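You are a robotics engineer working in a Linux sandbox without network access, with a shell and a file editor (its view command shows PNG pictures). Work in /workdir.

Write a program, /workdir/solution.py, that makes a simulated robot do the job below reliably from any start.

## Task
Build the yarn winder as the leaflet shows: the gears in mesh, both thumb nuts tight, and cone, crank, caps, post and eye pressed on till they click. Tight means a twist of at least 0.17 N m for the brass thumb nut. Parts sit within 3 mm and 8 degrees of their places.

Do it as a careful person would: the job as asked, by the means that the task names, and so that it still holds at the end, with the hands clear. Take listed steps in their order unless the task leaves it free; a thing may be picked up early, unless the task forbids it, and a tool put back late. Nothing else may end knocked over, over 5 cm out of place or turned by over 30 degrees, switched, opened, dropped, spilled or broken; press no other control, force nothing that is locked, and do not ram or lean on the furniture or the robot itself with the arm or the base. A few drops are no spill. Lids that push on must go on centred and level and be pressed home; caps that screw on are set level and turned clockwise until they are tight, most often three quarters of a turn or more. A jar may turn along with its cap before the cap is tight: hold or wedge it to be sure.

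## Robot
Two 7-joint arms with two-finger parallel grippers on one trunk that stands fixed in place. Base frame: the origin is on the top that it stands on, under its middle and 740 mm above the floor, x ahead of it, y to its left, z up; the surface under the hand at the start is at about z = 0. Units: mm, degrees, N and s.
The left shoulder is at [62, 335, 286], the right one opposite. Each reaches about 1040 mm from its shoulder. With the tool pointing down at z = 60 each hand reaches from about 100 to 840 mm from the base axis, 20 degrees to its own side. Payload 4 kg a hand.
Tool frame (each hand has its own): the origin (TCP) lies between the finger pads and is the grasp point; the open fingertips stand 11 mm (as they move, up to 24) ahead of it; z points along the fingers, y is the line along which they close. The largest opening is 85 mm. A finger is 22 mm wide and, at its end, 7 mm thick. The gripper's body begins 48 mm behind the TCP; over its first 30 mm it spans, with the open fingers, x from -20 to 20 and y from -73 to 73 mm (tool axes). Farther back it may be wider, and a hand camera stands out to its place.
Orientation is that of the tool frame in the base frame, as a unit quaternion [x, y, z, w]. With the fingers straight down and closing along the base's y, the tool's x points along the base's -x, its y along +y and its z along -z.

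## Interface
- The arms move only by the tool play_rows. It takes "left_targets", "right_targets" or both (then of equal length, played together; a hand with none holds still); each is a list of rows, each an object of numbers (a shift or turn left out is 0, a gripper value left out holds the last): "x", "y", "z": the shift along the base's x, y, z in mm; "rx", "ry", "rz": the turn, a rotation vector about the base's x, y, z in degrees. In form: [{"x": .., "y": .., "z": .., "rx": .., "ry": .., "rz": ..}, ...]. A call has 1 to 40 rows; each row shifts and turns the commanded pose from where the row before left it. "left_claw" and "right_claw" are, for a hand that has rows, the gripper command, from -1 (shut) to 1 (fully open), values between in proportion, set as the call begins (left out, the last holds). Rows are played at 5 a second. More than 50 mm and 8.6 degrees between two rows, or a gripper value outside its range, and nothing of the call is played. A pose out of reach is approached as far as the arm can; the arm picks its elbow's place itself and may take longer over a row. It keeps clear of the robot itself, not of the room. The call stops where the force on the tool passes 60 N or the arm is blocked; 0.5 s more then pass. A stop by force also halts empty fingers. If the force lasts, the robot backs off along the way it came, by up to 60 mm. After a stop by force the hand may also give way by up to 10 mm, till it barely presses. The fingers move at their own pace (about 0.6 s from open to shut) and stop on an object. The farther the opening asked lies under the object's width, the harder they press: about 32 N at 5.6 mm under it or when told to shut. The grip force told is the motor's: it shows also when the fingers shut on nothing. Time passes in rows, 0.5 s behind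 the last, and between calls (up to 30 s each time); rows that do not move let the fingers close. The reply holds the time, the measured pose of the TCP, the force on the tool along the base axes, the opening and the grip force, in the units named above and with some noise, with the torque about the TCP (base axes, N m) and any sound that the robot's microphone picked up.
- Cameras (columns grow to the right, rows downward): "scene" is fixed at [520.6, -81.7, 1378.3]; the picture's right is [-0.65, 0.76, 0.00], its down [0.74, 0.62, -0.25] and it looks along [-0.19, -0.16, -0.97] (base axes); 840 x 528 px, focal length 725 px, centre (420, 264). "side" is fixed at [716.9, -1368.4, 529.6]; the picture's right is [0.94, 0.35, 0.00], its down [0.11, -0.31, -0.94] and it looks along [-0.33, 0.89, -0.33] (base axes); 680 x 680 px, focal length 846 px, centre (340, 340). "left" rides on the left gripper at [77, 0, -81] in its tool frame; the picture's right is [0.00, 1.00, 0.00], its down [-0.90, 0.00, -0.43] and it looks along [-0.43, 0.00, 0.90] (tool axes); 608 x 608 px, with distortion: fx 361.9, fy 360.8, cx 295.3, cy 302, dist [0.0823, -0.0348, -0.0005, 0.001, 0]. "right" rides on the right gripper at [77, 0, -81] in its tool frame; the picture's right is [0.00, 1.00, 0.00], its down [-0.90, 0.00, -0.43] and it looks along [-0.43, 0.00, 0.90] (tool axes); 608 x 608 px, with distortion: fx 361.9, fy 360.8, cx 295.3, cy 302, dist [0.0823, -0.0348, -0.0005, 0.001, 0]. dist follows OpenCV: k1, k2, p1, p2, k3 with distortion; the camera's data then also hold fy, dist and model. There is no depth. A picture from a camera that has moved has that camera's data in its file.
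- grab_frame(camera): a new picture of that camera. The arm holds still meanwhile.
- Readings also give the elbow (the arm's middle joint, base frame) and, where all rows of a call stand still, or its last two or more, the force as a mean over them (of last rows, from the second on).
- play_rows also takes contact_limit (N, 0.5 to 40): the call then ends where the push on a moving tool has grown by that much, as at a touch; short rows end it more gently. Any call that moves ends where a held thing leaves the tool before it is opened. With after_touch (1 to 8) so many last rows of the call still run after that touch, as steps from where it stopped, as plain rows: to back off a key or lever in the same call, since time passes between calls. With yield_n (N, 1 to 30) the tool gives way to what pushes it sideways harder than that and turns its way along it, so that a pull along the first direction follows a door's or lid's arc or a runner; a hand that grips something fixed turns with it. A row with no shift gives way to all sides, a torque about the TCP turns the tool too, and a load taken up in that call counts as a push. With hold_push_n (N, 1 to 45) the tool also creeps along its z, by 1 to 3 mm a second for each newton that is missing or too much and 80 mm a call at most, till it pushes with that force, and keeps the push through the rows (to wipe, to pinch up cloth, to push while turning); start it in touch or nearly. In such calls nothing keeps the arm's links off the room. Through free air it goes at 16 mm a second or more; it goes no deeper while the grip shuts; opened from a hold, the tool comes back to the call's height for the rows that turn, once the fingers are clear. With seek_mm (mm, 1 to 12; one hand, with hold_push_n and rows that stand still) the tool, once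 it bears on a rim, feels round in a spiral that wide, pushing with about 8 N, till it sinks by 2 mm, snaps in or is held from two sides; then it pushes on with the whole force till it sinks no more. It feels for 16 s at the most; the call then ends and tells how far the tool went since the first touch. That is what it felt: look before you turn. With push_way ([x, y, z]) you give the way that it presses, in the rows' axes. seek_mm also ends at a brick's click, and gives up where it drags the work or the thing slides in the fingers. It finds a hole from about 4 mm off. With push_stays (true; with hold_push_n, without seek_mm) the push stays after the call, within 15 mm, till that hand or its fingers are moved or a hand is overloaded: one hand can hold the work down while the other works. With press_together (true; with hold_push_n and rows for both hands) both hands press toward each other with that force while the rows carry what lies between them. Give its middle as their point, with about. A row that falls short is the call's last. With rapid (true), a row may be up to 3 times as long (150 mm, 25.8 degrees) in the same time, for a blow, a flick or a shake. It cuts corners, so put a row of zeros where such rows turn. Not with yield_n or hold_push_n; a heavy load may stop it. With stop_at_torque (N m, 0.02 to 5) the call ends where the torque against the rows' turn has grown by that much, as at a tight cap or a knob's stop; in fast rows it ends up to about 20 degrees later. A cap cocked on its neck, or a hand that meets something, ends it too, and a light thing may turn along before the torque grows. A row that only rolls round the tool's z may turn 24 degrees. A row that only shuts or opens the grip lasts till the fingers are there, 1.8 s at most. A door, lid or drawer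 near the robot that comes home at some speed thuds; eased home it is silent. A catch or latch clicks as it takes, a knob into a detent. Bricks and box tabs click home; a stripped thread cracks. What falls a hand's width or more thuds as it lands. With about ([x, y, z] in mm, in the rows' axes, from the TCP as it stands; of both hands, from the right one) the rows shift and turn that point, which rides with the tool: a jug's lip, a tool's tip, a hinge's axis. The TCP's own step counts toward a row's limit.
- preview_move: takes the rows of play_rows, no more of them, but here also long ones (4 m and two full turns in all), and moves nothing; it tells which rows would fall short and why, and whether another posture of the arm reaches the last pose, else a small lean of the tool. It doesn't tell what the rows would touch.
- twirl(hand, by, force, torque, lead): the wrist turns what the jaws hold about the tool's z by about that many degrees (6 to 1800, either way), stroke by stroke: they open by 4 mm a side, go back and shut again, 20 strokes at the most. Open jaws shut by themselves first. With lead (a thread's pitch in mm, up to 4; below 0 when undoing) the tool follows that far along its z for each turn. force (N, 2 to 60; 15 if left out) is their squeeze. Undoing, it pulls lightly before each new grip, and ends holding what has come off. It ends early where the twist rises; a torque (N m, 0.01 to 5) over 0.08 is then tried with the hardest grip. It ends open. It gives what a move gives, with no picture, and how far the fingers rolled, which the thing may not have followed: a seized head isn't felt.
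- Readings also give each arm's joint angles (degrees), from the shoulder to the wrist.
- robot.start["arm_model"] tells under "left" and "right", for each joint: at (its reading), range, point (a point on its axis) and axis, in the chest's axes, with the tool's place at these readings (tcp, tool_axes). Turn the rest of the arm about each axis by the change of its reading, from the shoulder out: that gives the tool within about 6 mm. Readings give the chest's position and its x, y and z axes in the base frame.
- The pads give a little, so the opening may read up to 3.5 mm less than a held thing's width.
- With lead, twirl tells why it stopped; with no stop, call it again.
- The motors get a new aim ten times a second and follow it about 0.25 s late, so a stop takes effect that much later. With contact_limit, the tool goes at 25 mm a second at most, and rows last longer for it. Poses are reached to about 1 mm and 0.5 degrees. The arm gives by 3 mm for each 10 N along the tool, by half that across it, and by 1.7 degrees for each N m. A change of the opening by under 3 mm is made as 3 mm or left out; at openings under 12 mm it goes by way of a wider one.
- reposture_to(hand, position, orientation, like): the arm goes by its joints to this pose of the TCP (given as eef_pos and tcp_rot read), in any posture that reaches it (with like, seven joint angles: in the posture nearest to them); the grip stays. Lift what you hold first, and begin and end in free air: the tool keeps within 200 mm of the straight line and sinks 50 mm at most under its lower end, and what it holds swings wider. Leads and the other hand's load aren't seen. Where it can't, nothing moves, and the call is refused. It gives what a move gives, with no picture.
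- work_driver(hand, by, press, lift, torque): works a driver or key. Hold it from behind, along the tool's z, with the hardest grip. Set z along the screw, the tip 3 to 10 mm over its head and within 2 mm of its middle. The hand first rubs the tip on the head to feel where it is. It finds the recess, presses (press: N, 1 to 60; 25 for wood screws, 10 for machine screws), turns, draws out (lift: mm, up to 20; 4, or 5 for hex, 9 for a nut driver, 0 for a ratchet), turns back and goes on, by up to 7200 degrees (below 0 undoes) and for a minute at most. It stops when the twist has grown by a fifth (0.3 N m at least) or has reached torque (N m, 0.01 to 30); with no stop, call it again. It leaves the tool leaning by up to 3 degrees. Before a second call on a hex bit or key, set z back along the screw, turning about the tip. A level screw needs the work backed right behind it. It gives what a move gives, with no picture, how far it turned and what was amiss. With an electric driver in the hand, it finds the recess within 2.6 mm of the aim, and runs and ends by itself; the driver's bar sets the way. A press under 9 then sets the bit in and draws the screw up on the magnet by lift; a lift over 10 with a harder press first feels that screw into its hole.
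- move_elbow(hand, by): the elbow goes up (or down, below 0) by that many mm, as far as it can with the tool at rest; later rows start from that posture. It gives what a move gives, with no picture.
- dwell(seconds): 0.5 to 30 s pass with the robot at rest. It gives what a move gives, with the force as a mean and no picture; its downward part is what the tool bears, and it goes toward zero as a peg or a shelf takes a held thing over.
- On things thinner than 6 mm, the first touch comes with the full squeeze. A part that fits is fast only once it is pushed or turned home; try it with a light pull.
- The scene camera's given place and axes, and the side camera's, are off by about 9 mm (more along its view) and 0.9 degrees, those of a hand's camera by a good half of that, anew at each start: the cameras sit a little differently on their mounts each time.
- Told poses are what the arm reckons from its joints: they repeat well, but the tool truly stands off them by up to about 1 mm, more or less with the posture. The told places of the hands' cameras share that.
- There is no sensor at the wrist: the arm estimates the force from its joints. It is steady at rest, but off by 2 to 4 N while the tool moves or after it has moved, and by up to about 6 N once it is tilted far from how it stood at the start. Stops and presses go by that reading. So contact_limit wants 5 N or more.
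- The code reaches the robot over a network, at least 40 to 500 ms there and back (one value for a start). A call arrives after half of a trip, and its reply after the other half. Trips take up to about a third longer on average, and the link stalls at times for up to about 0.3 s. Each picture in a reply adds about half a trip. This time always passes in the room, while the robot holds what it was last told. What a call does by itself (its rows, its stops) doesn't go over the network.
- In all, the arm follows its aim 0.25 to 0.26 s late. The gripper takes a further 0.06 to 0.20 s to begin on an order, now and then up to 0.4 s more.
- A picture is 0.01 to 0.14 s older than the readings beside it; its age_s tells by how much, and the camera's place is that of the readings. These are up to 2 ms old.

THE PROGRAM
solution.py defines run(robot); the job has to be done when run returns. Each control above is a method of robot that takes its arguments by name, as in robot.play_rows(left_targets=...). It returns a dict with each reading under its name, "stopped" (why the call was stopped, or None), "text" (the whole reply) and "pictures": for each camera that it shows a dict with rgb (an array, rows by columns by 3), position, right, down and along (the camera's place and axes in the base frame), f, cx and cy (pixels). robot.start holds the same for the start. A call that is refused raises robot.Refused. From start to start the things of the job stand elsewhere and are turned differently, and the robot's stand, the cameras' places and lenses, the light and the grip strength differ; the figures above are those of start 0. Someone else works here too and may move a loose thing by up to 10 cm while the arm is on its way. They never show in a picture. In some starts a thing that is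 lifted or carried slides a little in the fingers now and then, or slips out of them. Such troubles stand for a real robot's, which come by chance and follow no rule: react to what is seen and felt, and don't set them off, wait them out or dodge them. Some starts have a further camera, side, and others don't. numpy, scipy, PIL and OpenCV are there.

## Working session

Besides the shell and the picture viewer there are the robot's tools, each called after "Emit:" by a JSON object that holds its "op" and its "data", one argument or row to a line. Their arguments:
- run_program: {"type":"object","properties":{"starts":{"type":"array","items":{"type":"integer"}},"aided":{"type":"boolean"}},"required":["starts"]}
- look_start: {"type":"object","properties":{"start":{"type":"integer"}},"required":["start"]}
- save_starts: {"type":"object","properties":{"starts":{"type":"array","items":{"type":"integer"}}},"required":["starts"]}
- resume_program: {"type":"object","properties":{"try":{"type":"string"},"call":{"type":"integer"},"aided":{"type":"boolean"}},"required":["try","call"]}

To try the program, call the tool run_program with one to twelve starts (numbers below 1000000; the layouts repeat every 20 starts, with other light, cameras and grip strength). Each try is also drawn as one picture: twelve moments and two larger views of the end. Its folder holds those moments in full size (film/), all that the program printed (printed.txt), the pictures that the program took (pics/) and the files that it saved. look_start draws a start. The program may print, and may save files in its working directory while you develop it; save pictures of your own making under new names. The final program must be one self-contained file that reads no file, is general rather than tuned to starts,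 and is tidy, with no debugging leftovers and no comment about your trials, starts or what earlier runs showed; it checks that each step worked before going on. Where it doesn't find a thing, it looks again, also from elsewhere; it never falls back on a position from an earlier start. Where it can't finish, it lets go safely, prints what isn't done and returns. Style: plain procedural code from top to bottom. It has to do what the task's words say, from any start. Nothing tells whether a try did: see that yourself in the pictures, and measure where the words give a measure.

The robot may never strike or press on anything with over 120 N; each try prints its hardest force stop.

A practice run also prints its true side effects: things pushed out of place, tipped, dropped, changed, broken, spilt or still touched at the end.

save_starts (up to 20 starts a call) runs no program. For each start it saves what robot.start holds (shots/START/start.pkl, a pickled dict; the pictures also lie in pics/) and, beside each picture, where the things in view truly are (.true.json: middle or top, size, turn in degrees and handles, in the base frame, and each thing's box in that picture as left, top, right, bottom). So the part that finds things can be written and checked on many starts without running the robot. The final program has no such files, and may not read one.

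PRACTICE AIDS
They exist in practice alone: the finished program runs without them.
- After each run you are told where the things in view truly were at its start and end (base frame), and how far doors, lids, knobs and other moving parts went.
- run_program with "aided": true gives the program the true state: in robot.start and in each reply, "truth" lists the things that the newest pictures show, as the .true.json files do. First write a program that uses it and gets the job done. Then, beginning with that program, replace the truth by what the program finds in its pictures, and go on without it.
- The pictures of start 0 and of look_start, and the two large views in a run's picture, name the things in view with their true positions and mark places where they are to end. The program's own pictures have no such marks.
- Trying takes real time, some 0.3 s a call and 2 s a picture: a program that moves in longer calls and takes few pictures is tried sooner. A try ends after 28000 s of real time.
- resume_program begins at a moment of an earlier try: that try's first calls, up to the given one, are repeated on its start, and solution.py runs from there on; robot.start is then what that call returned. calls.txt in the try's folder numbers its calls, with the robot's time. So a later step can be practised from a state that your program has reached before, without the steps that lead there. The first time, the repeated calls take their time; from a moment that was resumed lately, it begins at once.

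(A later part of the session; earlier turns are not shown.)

```bash
cd /workdir && cat src/a_head.py src/b_shapes.py src/c_vision.py
```

```text
"""Builds the yarn winder of the leaflet with two arms and their hand cameras.

Lengths are in mm and angles in degrees. A pose is a 4 x 4 matrix in the robot's frame.
The frame of a part has its origin in the middle of its underside and z up, as it is built in.
The frame of the winder's base has x from the post to the crank and y toward the leaflet.
"""
import functools
import itertools
from types import SimpleNamespace as Record

import cv2
import numpy as np
from numpy.linalg import inv, norm
from scipy.ndimage import gaussian_filter
from scipy.spatial.distance import cdist
from scipy.spatial.transform import Rotation

HANDS = ("left", "right")
world = Record()


class Setback(Exception):
    """Something did not go as planned; the step is looked at anew."""


class DeadEnd(Exception):
    """The job can't be finished."""


# ---------------------------------------------------------------- geometry

def pose(shift=(0, 0, 0), turn=(0, 0, 0)):
    T = np.eye(4)
    T[:3, :3] = cv2.Rodrigues(np.radians(np.array(turn, float)))[0]
    T[:3, 3] = shift
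    return T


def spin(angle):
    return pose(turn=(0, 0, angle))


def raised(T, height):
    return pose((0, 0, height)) @ T


def backed(T, distance):
    return T @ pose((0, 0, -distance))


def apply(T, points):
    return np.asarray(points, float) @ T[:3, :3].T + T[:3, 3]


def unit(v):
    return v / np.maximum(norm(v, axis=-1, keepdims=True), 1e-9)


def wrap(angle, period=360):
    return (angle + period / 2) % period - period / 2


def heading(v):
    return np.degrees(np.arctan2(v[1], v[0]))


def lean(T):
    return np.degrees(np.arccos(np.clip(T[2, 2], -1, 1)))


def step_between(A, B):
    """The shift and the turn from pose A to pose B, along the robot's axes."""
    turn = Rotation.from_matrix(B[:3, :3] @ A[:3, :3].T).as_rotvec(degrees=True)
    return np.r_[B[:3, 3] - A[:3, 3], turn]


def stepped(T, step):
    return pose(T[:3, 3] + step[:3], step[3:]) @ pose(-T[:3, 3]) @ T


def line(A, B, shift=20.0, turn=6.0):
    """Evenly spaced poses after A, up to B."""
    step = step_between(A, B)
    count = int(max(norm(step[:3]) / shift, norm(step[3:]) / turn)) + 1
    return [stepped(A, step * (i + 1) / count) for i in range(count)]


def pointing(point, yaw, tilt=0):
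    """A tool pose with the fingers down. At a tilt below zero the camera is on the upper side."""
    return pose(point) @ spin(yaw) @ pose(turn=(0, 180 - tilt, 0))
# ---------------------------------------------------------------- shapes of the parts

def rectangle(a, b, corner=0.0):
    if not corner:
        return np.array([[a, -b], [a, b], [-a, b], [-a, -b]], float)
    half = np.array([[a, corner - b], [a, b - corner], [a - corner, b], [corner - a, b]], float)
    return np.vstack([half, -half])


def loft(*levels, x=0.0, y=0.0):
    """A convex solid from (outline, height) levels; a single level is a mark on a face."""
    return np.array([np.c_[outline, np.full(len(outline), z)] for outline, z in levels]) + (x, y, 0)


def lathe(*levels, x=0.0, sides=24):
    angle = np.arange(sides) * 2 * np.pi / sides
    circle = np.c_[np.cos(angle), np.sin(angle)] * (1 + 2.5 / sides ** 2)
    return loft(*[(circle * radius, z) for radius, z in levels], x=x)


def rod(radius, low, high, chamfer=0.0, x=0.0):
    if not chamfer:
        return lathe((radius, low), (radius, high), x=x, sides=32)
    return lathe((radius, low), (radius, high - 1.5 * chamfer), (radius - chamfer, high), x=x)


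def prism(outline, low, high):
    return loft((outline, low), (outline, high))


def peg(half, low, high, chamfer, x=0.0, y=0.0):
    side, top = rectangle(half, half), rectangle(half - chamfer, half - chamfer)
    return loft((side, low), (side, high - 2 * chamfer), (top, high), x=x, y=y)


def toothed(count, root, tip, low, high, phase=0):
    middle = root + 0.55 * (tip - root)
    tooth = np.array([[root - 1, -1.6], [middle, -1.4], [tip, -0.6], [tip, 0.6], [middle, 1.4], [root - 1, 1.6]])
    teeth = [apply(spin(phase + 360 * i / count), prism(tooth, low, high)) for i in range(count)]
    return [rod(root, low, high)] + teeth


def hole(radius, z, x=0.0):
    return lathe((radius, z), x=x)


def underside(mark):
    return mark[:, ::-1]


def skin(solid, spacing):
    """Points all over the sides and the top of a solid."""
    solid = np.concatenate([solid, 0 * solid[-1:] + solid[-1].mean(axis=0)])
    rings = np.vstack([np.linspace(a, b, int(norm(b - a, axis=1).max() / spacing) + 2) for a, b in zip(solid, solid[1:])])
    after = np.roll(rings, -1, axis=1)
    return np.linspace(rings, after, int(norm(after - rings, axis=2).max() / spacing) + 2).reshape(-1, 3)


def make_shape(solids, marks=()):
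    """Points along all edges with the faces beside them, and the planes that bound each solid."""
    edges, planes = [], []
    for index, piece in enumerate([*solids, *marks]):
        after = np.roll(piece, -1, axis=1)
        centre = piece[-1].mean(axis=0)
        top = np.broadcast_to(unit(np.cross(piece[-1] - centre, after[-1] - centre).sum(axis=0)), piece[:1].shape)
        if len(piece) == 1:
            edges += [(a, b, top[0, 0], top[0, 0], True, -1) for a, b in zip(piece[0], after[0])]
            continue
        side = unit(np.cross(after[:-1] - piece[:-1], piece[1:] - piece[:-1]))
        faces = np.concatenate([-top, side, top])
        rims, ribs = (piece, after, faces[:-1], faces[1:]), (piece[:-1], piece[1:], np.roll(side, 1, axis=1), side)
        for group, blunt in ((rims, 0.82), (ribs, 0.6)):
            edges += [(a, b, m, n, m @ n < blunt, index) for a, b, m, n in zip(*[g.reshape(-1, 3) for g in group])]
        normals = np.vstack([side.reshape(-1, 3), -top[0, 0], top[0, 0]])
        anchors = np.vstack([piece[:-1].reshape(-1, 3), piece[0, 0], piece[-1, 0]])
        planes.append(np.c_[normals, -np.sum(normals * anchors, axis=1)])
    a, b, face1, face2, sharp, owner = map(np.array, zip(*edges))
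    counts = np.maximum(np.round(norm(b - a, axis=1) / 1.5), 1).astype(int)
    edge = np.repeat(np.arange(len(a)), counts)
    points = a[edge] + (b - a)[edge] * np.concatenate([(np.arange(n) + 0.5) / n for n in counts])[:, None]
    corners = np.vstack([solid.reshape(-1, 3) for solid in solids])
    middle = (corners.min(axis=0) + corners.max(axis=0)) / 2
    radius = norm(corners - middle, axis=1).max()
    spacing = np.clip(radius / 12, 4, 10)
    cloud = np.vstack([corners, points] + [skin(solid, spacing) for solid in solids])
    cloud = cloud[np.unique(np.round(cloud / spacing), axis=0, return_index=True)[1]]
    volumes = [np.ptp(solid, axis=(0, 1)).prod() for solid in solids]
    hulls = [skin(solid, 15) if radius > 150 else solid.reshape(-1, 3) for solid in solids]
    return Record(hulls=hulls, corners=corners, points=points, along=unit(b - a)[edge], face1=face1[edge],
                  face2=face2[edge], sharp=sharp[edge], owner=owner[edge], planes=np.vstack(planes),
                  first_plane=np.cumsum([0] + [len(p) for p in planes[:-1]]), cloud=cloud, middle=middle, radius=radius,
                  centroid=np.average([solid.mean(axis=(0, 1)) for solid in solids], axis=0, weights=volumes))


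AXLES = (-31, 8, 50)
STUDS = (-62, 92)
POST_PEG = (-94, 22)
CRANK_PIN = 34
CRANK_OUTLINE = np.array([[42.9, -3.8], [42.9, 3.8], [39, 8.2], [-5.4, 14], [-12.9, 8.1], [-12.9, -8.1],
                          [-5.4, -14], [39, -8.2]])
EYE_RING = pose((0, 0, 22.2), (0, 90, 0))
SHEET = pose((0, 2.1, 3.7), (-29.5, 0, 0))
PANELS = [apply(SHEET @ pose((80.9 * (column - 2), 0, 51.7 + 87.9 * row), (90, 0, 0)), loft((rectangle(40.45, 43.95), 0)))
          for column in range(5) for row in range(3) if (column + row) % 2 == 0]
PINS = [rod(3.9, 14, 44, 0.7, x) for x in AXLES] + [rod(2.85, 14, 66, 0.5, x) for x in STUDS]
SHAPES = {
    "base": make_shape([prism(rectangle(110, 40, 9), 2.4, 14), peg(4.9, 14, 28.5, 0.7, *POST_PEG), *PINS]),
    "pins": make_shape(PINS),
    "bush": make_shape([rod(9.8, 0, 2.4), rod(6.3, 2.4, 26.8)], [hole(4.1, 26.8), underside(hole(4.3, 0))]),
    "pinion": make_shape(toothed(10, 11.8, 17.4, 0, 9.7, 18) + [rod(10, 9.7, 54.2), peg(5.85, 54.2, 65, 1.25)],
                         [underside(hole(6.8, 0))]),
    "double gear": make_shape(toothed(16, 20.75, 26.35, 0, 9.8) + toothed(10, 11.7, 17.4, 9.8, 20.9, 18)
                              + [rod(9.9, 20.9, 37, 1.3)], [underside(hole(6.8, 0))]),
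    "drive gear": make_shape(toothed(18, 23.8, 29.3, 11.4, 21) + [rod(10, 0, 54.2), peg(5.85, 54.2, 65, 1.25)],
                             [underside(hole(6.8, 0))]),
    "spacer": make_shape([rod(7.9, 0, 32)], [hole(3.3, 32), underside(hole(3.3, 0))]),
    "bridge": make_shape([prism(rectangle(90, 16, 6), 0, 8)],
                         [hole(3.65, 8, x - 15) for x in STUDS] + [hole(10.6, 8, x - 15) for x in AXLES]),
    "nut": make_shape([rod(7, 0, 4), rod(12.5, 4, 14)], [hole(2.95, 14), underside(hole(2.95, 0))]),
    "platter": make_shape([rod(27.9, 0, 10.6), rod(11.9, 10.6, 26.8, 1.35)]),
    "cone": make_shape([lathe((21, 0), (14, 69.7), sides=32), rod(4.9, 69.7, 77.7, 1)], [underside(hole(12.2, 0))]),
    "green cap": make_shape([lathe((13.9, 0), (13.9, 7), (13.1, 12.1), (7, 14), sides=32)], [underside(hole(5.2, 0))]),
    "crank": make_shape([prism(CRANK_OUTLINE, 0, 13), rod(3.86, 13, 44.9, 1, CRANK_PIN)],
                        [loft((rectangle(6.35, 6.35), 13)), underside(loft((rectangle(6.35, 6.35), 0)))]),
    "grip": make_shape([rod(9.9, 0, 24)], [hole(4.25, 24), underside(hole(4.25, 0))]),
    "end cap": make_shape([lathe((8, 0), (8, 9.7), (5.1, 12.8))], [underside(hole(4.1, 0))]),
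    "post": make_shape([prism(rectangle(10, 10, 2.6), 0, 19.6), prism(rectangle(6.9, 6.9, 2.1), 19.6, 91.7),
                        peg(3.7, 91.7, 101, 0.8)], [underside(loft((rectangle(5.2, 5.2), 0)))]),
    "eye": make_shape([prism(rectangle(7.9, 7.9, 1.9), 0, 14), apply(EYE_RING, lathe((9.4, -2.25), (9.4, 2.25)))],
                      [apply(EYE_RING, hole(4.9, 2.25)), apply(EYE_RING, underside(hole(4.9, -2.25))),
                       underside(loft((rectangle(4, 4), 0)))]),
    "leaflet": make_shape([apply(SHEET, prism(rectangle(211.5, 1.5) + (0, 1.5), 0, 300)),
                           prism(rectangle(211.5, 94) + (0, 101), 0, 2),
                           loft((rectangle(125, 60) + (0, 90), 2), (rectangle(125, 2) + (0, 108), 175))], PANELS),
    "rest": make_shape([prism(rectangle(5, 25) + (x, 0), 0, 12) for x in (-54, 54)] + [prism(rectangle(50, 5), 0, 3)]),
    "pole": make_shape([rod(50, 0, 45), rod(36, 45, 88), prism(rectangle(100, 28) - (20, 0), 88, 110),
                        rod(18, 110, 900) - np.array([0, 240])[:, None, None] * (1, 0, 0)]),
    "foot": make_shape([rod(53, 0, 200), lathe((53, 200), (72, 240), (72, 345))]),
}
# ---------------------------------------------------------------- measuring in pictures

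def make_view(name, picture):
    axes = np.stack([picture["right"], picture["down"], picture["along"]], axis=1)
    told = pose(picture["position"], Rotation.from_matrix(axes).as_rotvec(degrees=True))
    smooth = cv2.GaussianBlur(picture["rgb"].astype(np.float32) / 255, (0, 0), 0.6)
    lens = np.array([[picture["f"], 0, picture["cx"]], [0, picture.get("fy", picture["f"]), picture["cy"]], [0, 0, 1]])
    view = Record(name=name, told=told, lens=lens, dist=np.array(picture.get("dist", np.zeros(5)), float),
                  rgb=picture["rgb"], lab=cv2.cvtColor(smooth, cv2.COLOR_RGB2Lab), size=np.array(smooth.shape[1::-1]),
                  clear=np.ones(smooth.shape[:2], np.uint8))
    if name in HANDS:
        view.tool, view.opening = tool(name), opening(name)
        mask_fingers(view)
    return view


def photograph(name):
    reply = world.robot.grab_frame(camera=name)
    listen(reply)
    view = make_view(name, reply["pictures"][name])
    note_shot(view, reply)  #D
    return view


def camera(view, mount=None):
    """The camera's pose, corrected for the way it sits on its mount."""
    mount = world.mounts.get(view.name, np.zeros(6)) if mount is None else mount
    return view.told @ pose(mount[:3], mount[3:])


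def project(view, points, mount=None):
    local = apply(inv(camera(view, mount)), points)
    flat = local[..., :2] / np.maximum(local[..., 2:], 5)
    k1, k2, p1, p2, k3 = view.dist
    r = np.minimum(np.sum(flat ** 2, axis=-1, keepdims=True), 2)
    gain = 1 + r * (k1 + r * (k2 + r * k3)) + 2 * np.clip(flat, -1.5, 1.5) @ [[p2], [p1]]
    return (flat * gain + r * (p2, p1)) * np.diag(view.lens)[:2] + view.lens[:2, 2]


def on_level(view, pixels, height):
    """Where the rays through these pixels meet a level plane."""
    C = camera(view)
    flat = cv2.undistortPoints(np.array(pixels, float).reshape(-1, 1, 2), view.lens, view.dist)[:, 0]
    rays = np.c_[flat, np.ones(len(flat))] @ C[:3, :3].T
    return C[:3, 3] + rays * (height - C[2, 3]) / np.minimum(rays[:, 2:], -0.02)


def paint(view, image, solids, value, corner=0):
    """Draws convex clouds of points into an image that begins at a corner pixel of the view."""
    points, C = np.vstack(solids), camera(view)
    pixels = np.round((project(view, points) - corner) * 8).astype(np.int32)
    ahead, ends = (points - C[:3, 3]) @ C[:3, 2] > 5, np.cumsum([len(solid) for solid in solids])[:-1]
    for outline, kept in zip(np.split(pixels, ends), np.split(ahead, ends)):
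        if kept.sum() > 2:
            cv2.fillConvexPoly(image, cv2.convexHull(outline[kept]), value, shift=3)
    return image


def mask_fingers(view):
    signs = np.array(list(itertools.product((-1, 1), repeat=3)))
    boxes = finger_boxes(view.opening) + [box((-22, 22), (-80, 80), (-90, -55))]
    solids = [apply(view.tool, each[:3] + signs * each[3:6]) for each in boxes]
    view.clear = cv2.erode(paint(view, np.ones_like(view.clear), solids, 0), np.ones((5, 5)))


def sample(image, pixels):
    pixels = np.float32(pixels)
    values = cv2.remap(image, pixels.reshape(len(pixels), -1, 2), None, cv2.INTER_LINEAR, borderMode=cv2.BORDER_REPLICATE)
    return values.reshape(pixels.shape[:-1] + image.shape[2:])


def in_sight(view, pixels, border=6):
    inside = np.all((pixels > border) & (pixels < view.size - border), axis=-1)
    index = np.clip(np.round(pixels).astype(int), 0, view.size - 1)
    return inside & (view.clear[index[..., 1], index[..., 0]] > 0)


def hidden(shape, eye, points, owner=None):
    """Which points lie behind a solid of the shape, seen from the eye (all in the shape's frame)."""
    rays = unit(points - eye)
    offset = shape.middle - eye
    near = np.flatnonzero(norm(np.cross(rays, offset), axis=1) < shape.radius)
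    result = np.zeros(len(points), bool)
    if len(near):
        at_point = points[near] @ shape.planes[:, :3].T + shape.planes[:, 3] + 0.15
        change = shape.planes[:, :3] @ eye + shape.planes[:, 3] + 0.15 - at_point
        crossing = -at_point / np.where(np.abs(change) < 1e-9, 1e-9, change)
        enters = np.maximum.reduceat(np.where(change < 0, crossing, 0), shape.first_plane, axis=1)
        leaves = np.minimum.reduceat(np.where(change < 0, 1, crossing), shape.first_plane, axis=1)
        hit = np.maximum(enters, 0) < np.minimum(leaves, 1)
        if owner is not None:
            hit &= owner[near, None] != np.arange(hit.shape[1])
        result[near] = hit.any(axis=1)
    return result


def visible_edges(view, things, others):
    """The points on the things' edges that the view should show: also their pixels, normals and foreshortening."""
    eye = camera(view)[:3, 3]
    points, along = [], []
    for thing in things:
        shape, local_eye = SHAPES[thing.kind], apply(inv(thing.T), eye)
        sight = local_eye - shape.points
        front1, front2 = np.sum(shape.face1 * sight, axis=1) > 0, np.sum(shape.face2 * sight, axis=1) > 0
        index = np.flatnonzero((front1 != front2) | (front1 & shape.sharp))
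        index = index[in_sight(view, project(view, apply(thing.T, shape.points[index])))]
        index = index[~hidden(shape, local_eye, shape.points[index], shape.owner[index])]
        for other in [*things, *others]:
            if other is not thing and len(index):
                back = inv(other.T)
                index = index[~hidden(SHAPES[other.kind], apply(back, eye), apply(back @ thing.T, shape.points[index]))]
        points.append(apply(thing.T, shape.points[index]))
        along.append(shape.along[index] @ thing.T[:3, :3].T)
    points, along = np.vstack(points), np.vstack(along)
    pixels = project(view, points)
    tangent = unit(project(view, points + 0.5 * along) - pixels)
    return points, pixels, tangent[:, ::-1] * (1, -1), norm(np.cross(along, unit(points - eye)), axis=1)


def nearest_edges(image, pixels, normals, reach):
    """For each pixel: how far along its normal an edge lies in the image, and how clear that edge is."""
    steps = np.arange(-reach - 1, reach + 1.1, 0.5)
    across = pixels[:, None] + steps[:, None] * normals[:, None]
    profile = sum(sample(image, across + k * normals[:, None, ::-1] * (1, -1)) for k in (-1, 0, 1)) / 3
    slope = norm(profile[:, 2:] - profile[:, :-2], axis=2)
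    inner = slope[:, 1:-1]
    peak = (inner >= slope[:, 2:]) & (inner >= slope[:, :-2])
    best = np.argmax(peak * inner / (inner + 6) * np.exp(-(steps[2:-2] / reach) ** 2), axis=1)
    rows = np.arange(len(best))
    before, top, after = (slope[rows, best + i] for i in range(3))
    offset = steps[best + 2] + 0.25 * (before - after) / np.minimum(before - 2 * top + after, -1e-6)
    return np.clip(offset, -reach - 1, reach + 1), peak[rows, best] * top ** 2 / (top ** 2 + 9)


def fit_edges(things, views, spread, reaches=(5, 3, 2, 1.5), frame=None, others=(), calibrate=False, layer="lab"):
    """Finds the motion that lays the things' edges on those of the pictures, and a score from 0 to 1.

    spread: how far they may be off, in shifts and turns along the axes of frame (level axes if left out).
    With calibrate, the mount of the views' camera is corrected as well.
    """
    frame = pose(things[0].T[:3, 3]) if frame is None else frame
    name = views[0].name
    first_mount = world.mounts.get(name, np.zeros(6))
    spread = np.r_[spread, np.array([5, 5, 5, 0.6, 0.6, 0.6]) * calibrate]
    free = np.flatnonzero(spread)
    x = np.zeros(12)
    score = 0.0

    def motion(x):
        return frame @ pose(x[:3], x[3:6]) @ inv(frame)

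    def misses(x):
        mount = first_mount + x[6:] if calibrate else None
        return np.concatenate([np.sum((project(view, apply(motion(x), points), mount) - found) * normals, axis=1)
                               for view, points, found, normals in seen])

    for reach in reaches:
        seen, weights = [], []
        moved = [Record(kind=thing.kind, T=motion(x) @ thing.T) for thing in things]
        for view in views:
            points, pixels, normals, length = visible_edges(view, moved, others)
            if len(points) >= 8:
                offset, weight = nearest_edges(getattr(view, layer), pixels, normals, reach)
                seen.append((view, apply(inv(motion(x)), points), pixels + normals * offset[:, None], normals))
                weights.append([weight * length, length])
        if not seen:
            return np.eye(4), 0.0
        clarity, length = np.hstack(weights)
        miss = misses(x)
        slopes = np.stack([(misses(x + 0.01 * np.eye(12)[i]) - miss) / 0.01 for i in free], axis=1)
        prior = 1 / spread[free] ** 2
        change = np.zeros(len(free))
        for width in (1, 0.6, 0.4, 0.3):
            weight = clarity / (1 + ((miss + slopes @ change) / (width * reach)) ** 2) ** 2
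            change = -np.linalg.solve(slopes.T @ (slopes * weight[:, None]) + np.diag(prior),
                                      slopes.T @ (weight * miss) + prior * x[free])
        x[free] += change
        score = np.sum(clarity * np.exp(-(miss + slopes @ change) ** 2)) / length.sum()
        if calibrate:
            world.mounts[name] = first_mount + x[6:]
    return motion(x), score


def all_but(*things):
    return [thing for thing in world.things if all(thing is not skipped for skipped in things)]


def fit_thing(thing, views, spread, start=None, **options):
    """The pose of one thing in the pictures, and its score."""
    start = thing.T if start is None else start
    motion, score = fit_edges([Record(kind=thing.kind, T=start)], views, spread, others=all_but(thing), **options)
    return motion @ start, score
```

```bash
cd /workdir && cat src/d_arms.py src/e_motion.py
```

```text
# ---------------------------------------------------------------- the arms and their room

def tool(hand):
    turn = Rotation.from_quat(world.now[hand + "_tcp_rot"]).as_rotvec(degrees=True)
    return pose(world.now[hand + "_eef_pos"], turn)


def joints(hand):
    return np.array(world.now[hand + "_joint angles"], float)


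def opening(hand):
    return world.now[hand + "_gripper_width"]


def other_hand(hand):
    return HANDS[1 - HANDS.index(hand)]


def read_arm(start, hand):
    model, chest = start["arm_model"][hand], np.array(start["chest position"])
    arm = Record(at=np.array(model["at"]), limits=np.array(model["range"]), points=np.array(model["point"]) + chest,
                 axes=unit(np.array(model["axis"])), tcp=np.array(model["tcp"]) + chest,
                 tool_axes=np.array(model["tool_axes"]).T)
    arm.crosses = [np.cross(np.eye(3), axis) for axis in arm.axes]
    points, axes, tools = forward(arm, np.zeros((1, 7)))
    arm.signs = np.sign(np.where(np.arange(7) % 2, axes[0, :, 1], axes[0, :, 2]))
    arm.stretched = tools[0, :3, :3]
    arm.lengths = np.diff(points[0, [1, 3, 5, 7], 2])
    arm.shoulder = np.r_[points[0, 0, :2], points[0, 1, 2]]
    return arm


def forward(arm, Q):
    """For rows of joint angles: the joints' points and the TCP, the joints' axes, and the tool poses."""
    R, shift = np.tile(np.eye(3), (len(Q), 1, 1)), np.zeros((len(Q), 3))
    angles = np.radians(Q - arm.at)[:, :, None, None]
    points, axes = [], []
    for i in range(7):
        points.append(R @ arm.points[i] + shift)
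        axes.append(R @ arm.axes[i])
        K = arm.crosses[i]
        R = R @ (np.eye(3) + np.sin(angles[:, i]) * K + (1 - np.cos(angles[:, i])) * (K @ K))
        shift = points[-1] - R @ arm.points[i]
    points.append(R @ arm.tcp + shift)
    tools = np.tile(np.eye(4), (len(Q), 1, 1))
    tools[:, :3, :3], tools[:, :3, 3] = R @ arm.tool_axes, points[-1]
    return np.stack(points, axis=1), np.stack(axes, axis=1), tools


def converge(arm, Q, T):
    """Corrects joint angles till they give pose T; also tells which of them do."""
    for _ in range(5):
        points, axes, tools = forward(arm, Q)
        turn = Rotation.from_matrix(T[:3, :3] @ tools[:, :3, :3].transpose(0, 2, 1)).as_rotvec()
        miss = np.c_[T[:3, 3] - points[:, 7], 300 * turn]
        J = np.concatenate([np.cross(axes, points[:, 7:] - points[:, :7]), 300 * axes], axis=2)
        Q = Q + np.degrees(J @ np.linalg.solve(J.transpose(0, 2, 1) @ J + 100 * np.eye(6), miss[..., None]))[..., 0]
    return wrap(Q), norm(miss, axis=1) < 2


def ball_joint(R, flipped):
    angles = np.degrees(np.c_[np.arctan2(R[:, 1, 2], R[:, 0, 2]), np.arccos(np.clip(R[:, 2, 2], -1, 1)),
                              np.arctan2(R[:, 2, 1], -R[:, 2, 0])])
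    return angles * (1, -1, 1) + (180, 0, 180) if flipped else angles


def joint_room(arm, Q):
    return np.minimum(Q - arm.limits[:, 0], arm.limits[:, 1] - Q)


def strain(arm, Q):
    """How awkward postures are: near a joint's limit, stretched out, or twisted."""
    room = joint_room(arm, Q)
    twists = np.maximum(40 - room[:, ::2], 0).sum(axis=1) + 0.15 * np.abs(Q[:, [2, 4]]).sum(axis=1)
    return twists + 2 * np.maximum(15 - room[:, 1::2], 0).sum(axis=1) + np.maximum(35 - Q[:, 3], 0)


def postures(hand, T):
    """The postures with the elbow up that give tool pose T, the easiest first."""
    arm = world.arms[hand]
    upper, lower, wrist = arm.lengths
    span = T[:3, 3] - T[:3, 2] * wrist - arm.shoulder
    length = norm(span)
    if not 230 < length < upper + lower - 8:
        return np.zeros((0, 7))
    ahead = span / length
    up = unit(np.array([0, 0, 1]) - ahead * ahead[2])
    along = (upper ** 2 - lower ** 2 + length ** 2) / (2 * length)
    swing = np.radians([1, -20, 20, -40, 40])[:, None]
    elbow = along * ahead + np.sqrt(upper ** 2 - along ** 2) * (np.cos(swing) * up + np.sin(swing) * np.cross(ahead, up))
    hinge = unit(np.cross(elbow, span - elbow))
    first, second = (np.stack([np.cross(hinge, z), hinge, z], axis=2) for z in (unit(elbow), unit(span - elbow)))
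    bend = np.degrees(np.arccos(np.sum(first[:, :, 2] * second[:, :, 2], axis=1)))
    last = second.transpose(0, 2, 1) @ T[:3, :3] @ arm.stretched.T
    Q = np.vstack([np.c_[ball_joint(first, i), bend, ball_joint(last, j)] for i in (0, 1) for j in (0, 1)])
    Q, exact = converge(arm, Q * arm.signs, T)
    wound_up = np.abs(Q[:, [0, 2]] @ arm.signs[[0, 2]]) > 215
    Q = Q[exact & ~wound_up & (joint_room(arm, Q).min(axis=1) > 3)]
    return Q[np.argsort(strain(arm, Q))]


def fingertip(width):
    """How far the fingertips stand ahead of the TCP at an opening."""
    return np.sqrt(57.5 ** 2 - (max(width, 11) / 2 - 5.5) ** 2) - 33


def box(x, y, z, rounding=0.0):
    """A box between bounds, with its edges along z rounded: middle, half sizes and rounding."""
    bounds = np.array([x, y, z], float)
    return np.r_[bounds.mean(axis=1), np.abs(bounds[:, 1] - bounds[:, 0]) / 2, rounding]


def finger_boxes(width):
    tip = fingertip(width)
    layers = ((11, 7.5, tip - 9, tip), (11, 13, tip - 38, tip - 7), (14, 22, tip - 38, tip - 23), (14, 33, -58, tip - 34))
    return [box((-x, x), (side * width / 2, side * (width / 2 + thick)), (low, high))
            for side in (-1, 1) for x, thick, low, high in layers]


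@functools.cache
def hand_boxes(width):
    links = 62 + width * 11 / 85
    return np.array(finger_boxes(width) + [
        box((-20, 20), (-links, links), (-90, -48)), box((-38, 38), (-45, 45), (-100, -70), 36),
        box((-40, 40), (-40, 40), (-240, -95), 40), box((-52, 52), (-52, 52), (-360, -230), 52),
        box((-56, -30), (-19, 19), (-128, -79)), box((63, 100), (-19, 19), (-122, -78)),
        box((35, 70), (-10, 10), (-130, -100)), box((0, 82), (-46, 46), (-175, -128), 20)])


@functools.cache
def part_boxes(kind):
    corners = SHAPES[kind].corners
    low, high = corners.min(axis=0), corners.max(axis=0)
    round_part = norm(corners[:, :2], axis=1).max() < 1.1 * high[0]
    return np.array([box(*zip(low, high), high[0] * round_part)])


def lowest(boxes, T, normal):
    """The least extent of boxes at pose T along a direction."""
    n = normal @ T[:3, :3]
    half = boxes[:, 3:6] - boxes[:, 6:] * (1, 1, 0)
    return np.min(boxes[:, :3] @ n - half @ np.abs(n) - boxes[:, 6] * norm(n[:2])) + normal @ T[:3, 3]


def clearance(boxes, T, cloud):
    """The distance, up to 30, from boxes at pose T to a cloud of points and to the wall."""
    low, high = (boxes[:, :3] - boxes[:, 3:6]).min(axis=0), (boxes[:, :3] + boxes[:, 3:6]).max(axis=0)
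    for i in (1, 0, 2):
        along = cloud @ T[:3, i] - T[:3, 3] @ T[:3, i]
        cloud = cloud[(along > low[i] - 30) & (along < high[i] + 30)]
    local = (cloud - T[:3, 3]) @ T[:3, :3]
    outside = np.maximum(np.abs(local[:, None] - boxes[:, :3]) - boxes[:, 3:6] + boxes[:, 6:] * (1, 1, 0), 0)
    distance = np.hypot(np.maximum(np.hypot(outside[..., 0], outside[..., 1]) - boxes[:, 6], 0), outside[..., 2])
    return min(distance.min(initial=30), lowest(boxes, T, world.wall[:3]) + world.wall[3])


def above_table(boxes, T):
    return lowest(boxes, T, np.array([0, 0, 1.0]))


def obstacles(*ignored):
    return np.vstack([apply(thing.T, SHAPES[thing.kind].cloud) for thing in all_but(*ignored) if not thing.hand])


def add_thing(kind, T):
    world.things.append(Record(kind=kind, T=T, hand=None))
    return world.things[-1]


def note_room():
    """Keeps what stands tall, for the arms' links to stay off."""
    cloud = obstacles()
    world.tall, world.postures = cloud[cloud[:, 2] > 85][::3], {}


def links(hand, q):
    """Points along the arm from the shoulder to the fingers."""
    points = forward(world.arms[hand], q[None])[0][0, [1, 3, 5, 7]]
    return np.vstack([np.linspace(a, b, 6) for a, b in zip(points, points[1:])])


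def off_wall(points):
    return np.min(points @ world.wall[:3]) + world.wall[3]


def link_room(hand, q):
    """How much more room than they need the arm's links have, from the wall and from what stands tall."""
    points = links(hand, q)[3:13]
    return min(off_wall(points) - 70, cdist(points, world.tall).min() - 58)


def is_cut_off(hand, T):
    """Whether pose T lies on the far side of a shoulder that stands too near the wall for the hand to pass."""
    shoulder, along = world.arms[hand].shoulder, np.cross(world.wall[:3], (0, 0, 1))
    return off_wall(shoulder) < 350 and ((T[:3, 3] - shoulder) @ along) * (shoulder @ along) > 0


def easiest_posture(hand, T):
    """The easiest posture for pose T; None if there is none or it has no room."""
    key = (hand, (T * (50, 50, 50, 0.5)).round().astype(int).tobytes())
    if key not in world.postures:
        easiest = [] if is_cut_off(hand, T) else postures(hand, T)[:1]
        world.postures[key] = next((q for q in easiest if link_room(hand, q) > 0), None)
    return world.postures[key]


# ---------------------------------------------------------------- moving

HEIGHTS = (110, 150, 200, 250, 310, 380)
PARKING = ((430, 340, 0), (300, 430, 0), (210, 560, -15))


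def listen(reply):
    world.click_heard |= any(sound in reply["text"].partition("heard:")[2] for sound in ("snap", "click"))


def command(control, **arguments):
    """Calls a control of the robot and keeps its readings. Returns why it stopped early, or None."""
    world.now = getattr(world.robot, control)(**arguments)
    world.calls += 1  #D
    listen(world.now)
    for h in HANDS if len(world.things) > 4 and not control == "preview_move" else []:  #D
        if link_room(h, joints(h)) < 5 and world.calls % 1 == 0 and vars(world).get("lr") != round(link_room(h, joints(h))): world.lr = round(link_room(h, joints(h))); log("LINKS", h, world.lr, joints(h))  #D
    if world.now["stopped"] and "as much as was asked" not in world.now["stopped"] and "amount asked" not in world.now["stopped"] and "bears again" not in world.now["stopped"]: log("   stopped:", control, world.now["stopped"])  #D
    if "sound" in world.now["text"] or "heard" in world.now["text"]: log("   SOUND", said())  #D
    for thing in world.things:
        if thing.hand:
            thing.T = tool(thing.hand) @ thing.in_hand
            if opening(thing.hand) < 0.6 * thing.width:
                lose(thing)
                raise Setback(f"the {thing.kind} slipped out of the fingers")
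    return world.now["stopped"]


def lose(part):
    """Takes a part off the map and notes where to begin the search for it."""
    world.things, world.last_seen = all_but(part), part.T[:3, 3]


def held_by(hand):
    return next((thing for thing in world.things if thing.hand == hand), None)


def as_rows(steps):
    return [dict(zip(("x", "y", "z", "rx", "ry", "rz"), map(float, step))) for step in steps]


def play(hand, steps, width=None, **options):
    """Plays steps of the tool, with the jaws told to go to a width. Returns why it stopped early, or None."""
    if width is not None:
        options[hand + "_claw"] = float(np.clip(width / 42.5 - 1, -1, 1))
    for i in range(0, len(steps), 40):
        stopped = command("play_rows", **{hand + "_targets": as_rows(steps[i:i + 40])}, **options)
        if stopped:
            return stopped
    return None


def still(count):
    return [np.zeros(6)] * count


def steps_along(start, poses, pace):
    """The fewest allowed steps through a dense list of poses."""
    steps, reached, previous = [], start, start
    for T in poses:
        step = step_between(reached, T)
        if norm(step[:3]) > pace or norm(step[3:]) > 8.3:
            steps.append(step_between(reached, previous))
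            reached = previous
        previous = T
    return steps + [step_between(reached, previous)]


def go_straight(hand, goal, width=None, pace=30, **options):
    start = tool(hand)
    poses = [start] + line(start, goal, pace, 8)
    return play(hand, [step_between(a, b) for a, b in zip(poses, poses[1:])], width, **options)


def set_jaws(hand, width):
    play(hand, still(1), width)


def room_at(hand, T, cloud, width):
    """How much room the hand and its load have at pose T."""
    boxes, load = hand_boxes(width), held_by(hand)
    room = min(clearance(boxes, T, cloud), above_table(boxes, T) + 3)
    if load:
        boxes, at = part_boxes(load.kind), T @ load.in_hand
        room = min(room, clearance(boxes, at, cloud), above_table(boxes, at) + 3)
    return room


def joint_path(hand, q1, q2):
    count = int(np.abs(q2 - q1).sum() / 2) + 2
    Q = np.linspace(q1, q2, count)
    return Q, list(forward(world.arms[hand], Q)[2])


def over(hand, T, height, style):
    """A pose at a height over T. From style 1 on the fingers point down; styles 2 and 3 draw the hand in."""
    outward = (T[:3, 3] - world.arms[hand].shoulder) * (1, 1, 0)
    shift = unit(outward) * (np.clip(norm(outward), 320, 520 if style < 3 else 330) - norm(outward)) * (style > 1)
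    turn = unit(np.cross(T[:3, 2], (0, 0, -1))) * (180 - lean(T)) * (style > 0)
    return stepped(T, np.r_[shift[:2], max(height - T[2, 3], 0), turn])


def posture_from(hand, q, T):
    """The posture that grows out of q on a short way to pose T, or None where that meets a joint's end."""
    arm, Q = world.arms[hand], q[None]
    for between in line(forward(arm, Q)[2][0], T, 120, 30):
        Q, exact = converge(arm, Q, between)
    return Q[0] if exact[0] and joint_room(arm, Q).min() > -4 and abs(Q[0, 6] - q[6]) < 180 else None


def is_free(hand, poses, cloud, width):
    """Whether a path keeps its distance from all things; near its ends it may be as close as they are."""
    ends = [(T, room_at(hand, T, cloud, width)) for T in (poses[0], poses[-1])]
    for T in poses[2::2]:
        needed = min([18] + [room - 2 + 0.1 * norm(T[:2, 3] - end[:2, 3]) for end, room in ends])
        if room_at(hand, T, cloud, width) < needed:
            return False
    return True


def headroom(T, width):
    """How close the hand comes to what stands tall on its way straight up from pose T."""
    return min(clearance(hand_boxes(width), raised(T, height), world.tall) for height in (60, 120, 190, 260))


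def in_the_open(hand, T, cloud, width):
    """Pose T, or where something overhangs it, a pose beside it from which the way up is free."""
    if headroom(T, width) < 24:
        for distance, way in itertools.product((30, 70, 130, 200), range(0, 360, 45)):
            aside = pose(apply(spin(way), (distance, 0, distance / 4))) @ T
            if (headroom(aside, width) >= 24 and room_at(hand, aside, cloud, width) >= 12 and len(postures(hand, aside))
                    and is_free(hand, [T] + line(T, aside, 10), cloud, width)):
                return aside
    return T


def arms_apart(hand, q):
    return cdist(links(hand, q)[2:], links(other_hand(hand), joints(other_hand(hand)))).min()


def kept_low(hand, poses, cloud, width):
    """The same way with a load, but no higher than is needed to pass over things."""
    poses = poses[:-1:2] + poses[-1:]
    heights = np.array([T[2, 3] for T in poses])
    needed, least = heights.copy(), heights[[0, -1]].min()
    for i in range(1, len(poses) - 1):
        while needed[i] > least and room_at(hand, raised(poses[i], needed[i] - 10 - heights[i]), cloud, width) > 25:
            needed[i] -= 10
    way = np.cumsum([0] + [norm(step_between(a, b) * (1, 1, 0, 1, 1, 1)) for a, b in zip(poses, poses[1:])])
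    needed = np.clip(np.max(needed - 1.5 * np.abs(way[:, None] - way), axis=1), least, heights)
    poses = [raised(T, change) for T, change in zip(poses, needed - heights)]
    return [T for a, b in zip(poses, poses[1:]) for T in line(a, b, 10, 2)]


def routes(hand, goal, cloud, width):
    """Yields ways to the goal as lists of legs: out, up, across with the joints turning evenly, down and in."""
    start, arm, tried = tool(hand), world.arms[hand], []
    step = step_between(start, goal)
    if norm(step[:3]) < 200 and norm(step[3:]) < 50:
        yield [line(start, goal, 10, 2)]
    outside = [in_the_open(hand, T, cloud, width) for T in (start, goal)]
    low, high = sorted(min(T[2, 3], 400) for T in outside)
    heights = [high] + sorted((z for z in HEIGHTS if z > low and abs(z - high) > 15), key=lambda z: (z < high, abs(z - high)))
    for styles, height in itertools.product(((0, 0), (1, 1), (2, 2), (3, 2), (2, 3)), heights):
        ends = np.array([over(hand, T, height, style) for T, style in zip(outside, styles)])
        if any(np.abs(ends - earlier).max() < 0.05 for earlier in tried):
            continue
        tried.append(ends)
        first, last = posture_from(hand, joints(hand), ends[0]), postures(hand, ends[1])
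        if first is None or not len(last):
            continue
        for q in last[np.argsort(strain(arm, last) + 0.3 * np.abs(last - first).sum(axis=1))][:2]:
            Q, across = joint_path(hand, first, q)
            final = posture_from(hand, q, goal)
            if final is None:
                continue
            gap = min(130, arms_apart(hand, joints(hand)) - 10, arms_apart(hand, final) - 10)
            room = min(0, link_room(hand, joints(hand)) - 5)
            if all(link_room(hand, between) > room and arms_apart(hand, between) > gap for between in Q[::10]):
                across = [raised(T, max(height - T[2, 3], 0)) for T in across[1:-1]] + [ends[1]]
                out, back_in = line(start, outside[0], 10, 2), line(outside[1], goal, 10, 2)
                up, down = line(outside[0], ends[0], 10, 2), line(ends[1], outside[1], 10, 2)
                if held_by(hand):
                    yield [out, kept_low(hand, out[-1:] + up + across + down, cloud, width), back_in]
                yield [out, up, across, down, back_in]


def is_in_reach(hand, steps):
    """Asks the robot whether it can follow the steps."""
    poses = list(itertools.accumulate(steps, stepped, initial=tool(hand)))
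    poses = [poses[i] for i in np.unique(np.linspace(0, len(steps), 41).round().astype(int))]
    rows = as_rows([step_between(a, b) for a, b in zip(poses, poses[1:])])
    text = world.robot.preview_move(**{hand + "_targets": rows})["text"]
    world.calls += 1  #D
    if "short" in text: log("   preview:", text[:300])  #D
    return "short" not in text


def is_at(hand, goal):
    step = step_between(tool(hand), goal)
    return norm(step[:3]) < 5 and norm(step[3:]) < 3


def play_route(hand, steps, width):
    """Plays a way through the air. An elbow that may stray to the wall is watched and brought up again."""
    count = 40 if off_wall(world.arms[hand].shoulder) > 480 else 3
    for i in range(0, len(steps), count):
        stopped = play(hand, steps[i:i + count], width)
        upright = postures(hand, tool(hand))[:1]
        if len(upright) and off_wall(links(hand, joints(hand))[5]) < min(140, off_wall(links(hand, upright[0])[5]) - 15):
            before = joints(hand), off_wall(links(hand, joints(hand))[5])  #D
            command("move_elbow", hand=hand, by=100)
            log("   elbow", hand, before[0].round(), round(before[1]), "to", joints(hand).round(), round(off_wall(links(hand, joints(hand))[5])))  #D
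        if stopped:
            return


def follow_route(hand, goal, width):
    cloud, widest, tries = obstacles(), max(opening(hand), width or 0), 0
    for legs in routes(hand, goal, cloud, widest):
        if not is_free(hand, [tool(hand)] + [T for leg in legs for T in leg], cloud, widest):
            continue
        steps, start = [], tool(hand)
        for leg in legs:
            if norm(step_between(start, leg[-1])) > 0.01 or len(leg) > 1:
                steps += steps_along(start, leg, 28 if held_by(hand) else 45) + still(1)
            start = leg[-1]
        if not steps:
            return True
        if is_in_reach(hand, steps):
            play_route(hand, steps, width)
            return is_at(hand, goal)
        tries += 1
        if tries == 8:
            break
    return False


def change_posture(hand):
    """Takes the arm back into its easiest posture, high up and well off the wall."""
    foot, high = world.arms[hand].shoulder * (1, 1, 0), over(hand, tool(hand), 380, 1)
    for turn in (0, 20, -20, 40, -40, 60, -60, 80, -80):
        home = pose(foot) @ spin(heading(high[:3, 3] - foot) + turn) @ pointing((420, 0, 380), 180)
        q = easiest_posture(hand, home)
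        if q is None or off_wall(home[:3, 3]) < 320 or arms_apart(hand, q) < 200:
            continue
        if any(follow_route(hand, T, None) for T in (home, pose(home[:3, 3] - high[:3, 3]) @ high)):
            if np.abs(joints(hand) - q).max() < 20:
                return True
            log("   reposture", hand, joints(hand).round(), q.round())  #D
            try:
                return not command("reposture_to", hand=hand, position=home[:3, 3].tolist(), like=q.tolist(),
                                   orientation=Rotation.from_matrix(home[:3, :3]).as_quat().tolist())
            except world.robot.Refused as e:
                log("   refused", e)  #D
                return False
    return False


def travel(hand, goal, width=None):
    """Takes the tool to a pose in free air. Tells whether it got there."""
    q = easiest_posture(hand, goal)
    if q is None:
        return False
    world.last_hand = hand
    make_way(other_hand(hand), np.vstack([links(hand, between) for between in np.linspace(joints(hand), q, 5)]))
    if follow_route(hand, goal, width):
        room, best_room = joint_room(world.arms[hand], np.array([joints(hand), q])).min(axis=1)
        if np.abs(joints(hand) - q).max() > 45: log("   posture", hand, joints(hand).round(), q.round())  #D
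        if room > min(best_room - 8, 6):
            return True
    return change_posture(hand) and follow_route(hand, goal, width) or is_at(hand, goal)


def make_way(hand, points):
    """Parks an idle arm if it is near the points that the other arm is about to pass."""
    def distance(q):
        return cdist(links(hand, q)[2:], points).min()

    now = distance(joints(hand))
    if now > 250:
        return
    shoulder, cloud, choices = world.arms[hand].shoulder, obstacles(), []
    for azimuth, (radius, height, tilt) in itertools.product(range(-100, 141, 20), PARKING):
        T = pose(shoulder * (1, 1, 0)) @ spin(azimuth * np.sign(shoulder[1])) @ pointing((radius, 0, height), 180, tilt)
        q = easiest_posture(hand, T)
        if q is not None and distance(q) > now + 20 and room_at(hand, T, cloud, 85) >= 25:
            choices.append((min(distance(q), 330) + 0.1 * (radius - abs(azimuth - 80)), T))
    for _, T in sorted(choices, key=lambda choice: -choice[0])[:8]:
        if follow_route(hand, T, None):
            return
```

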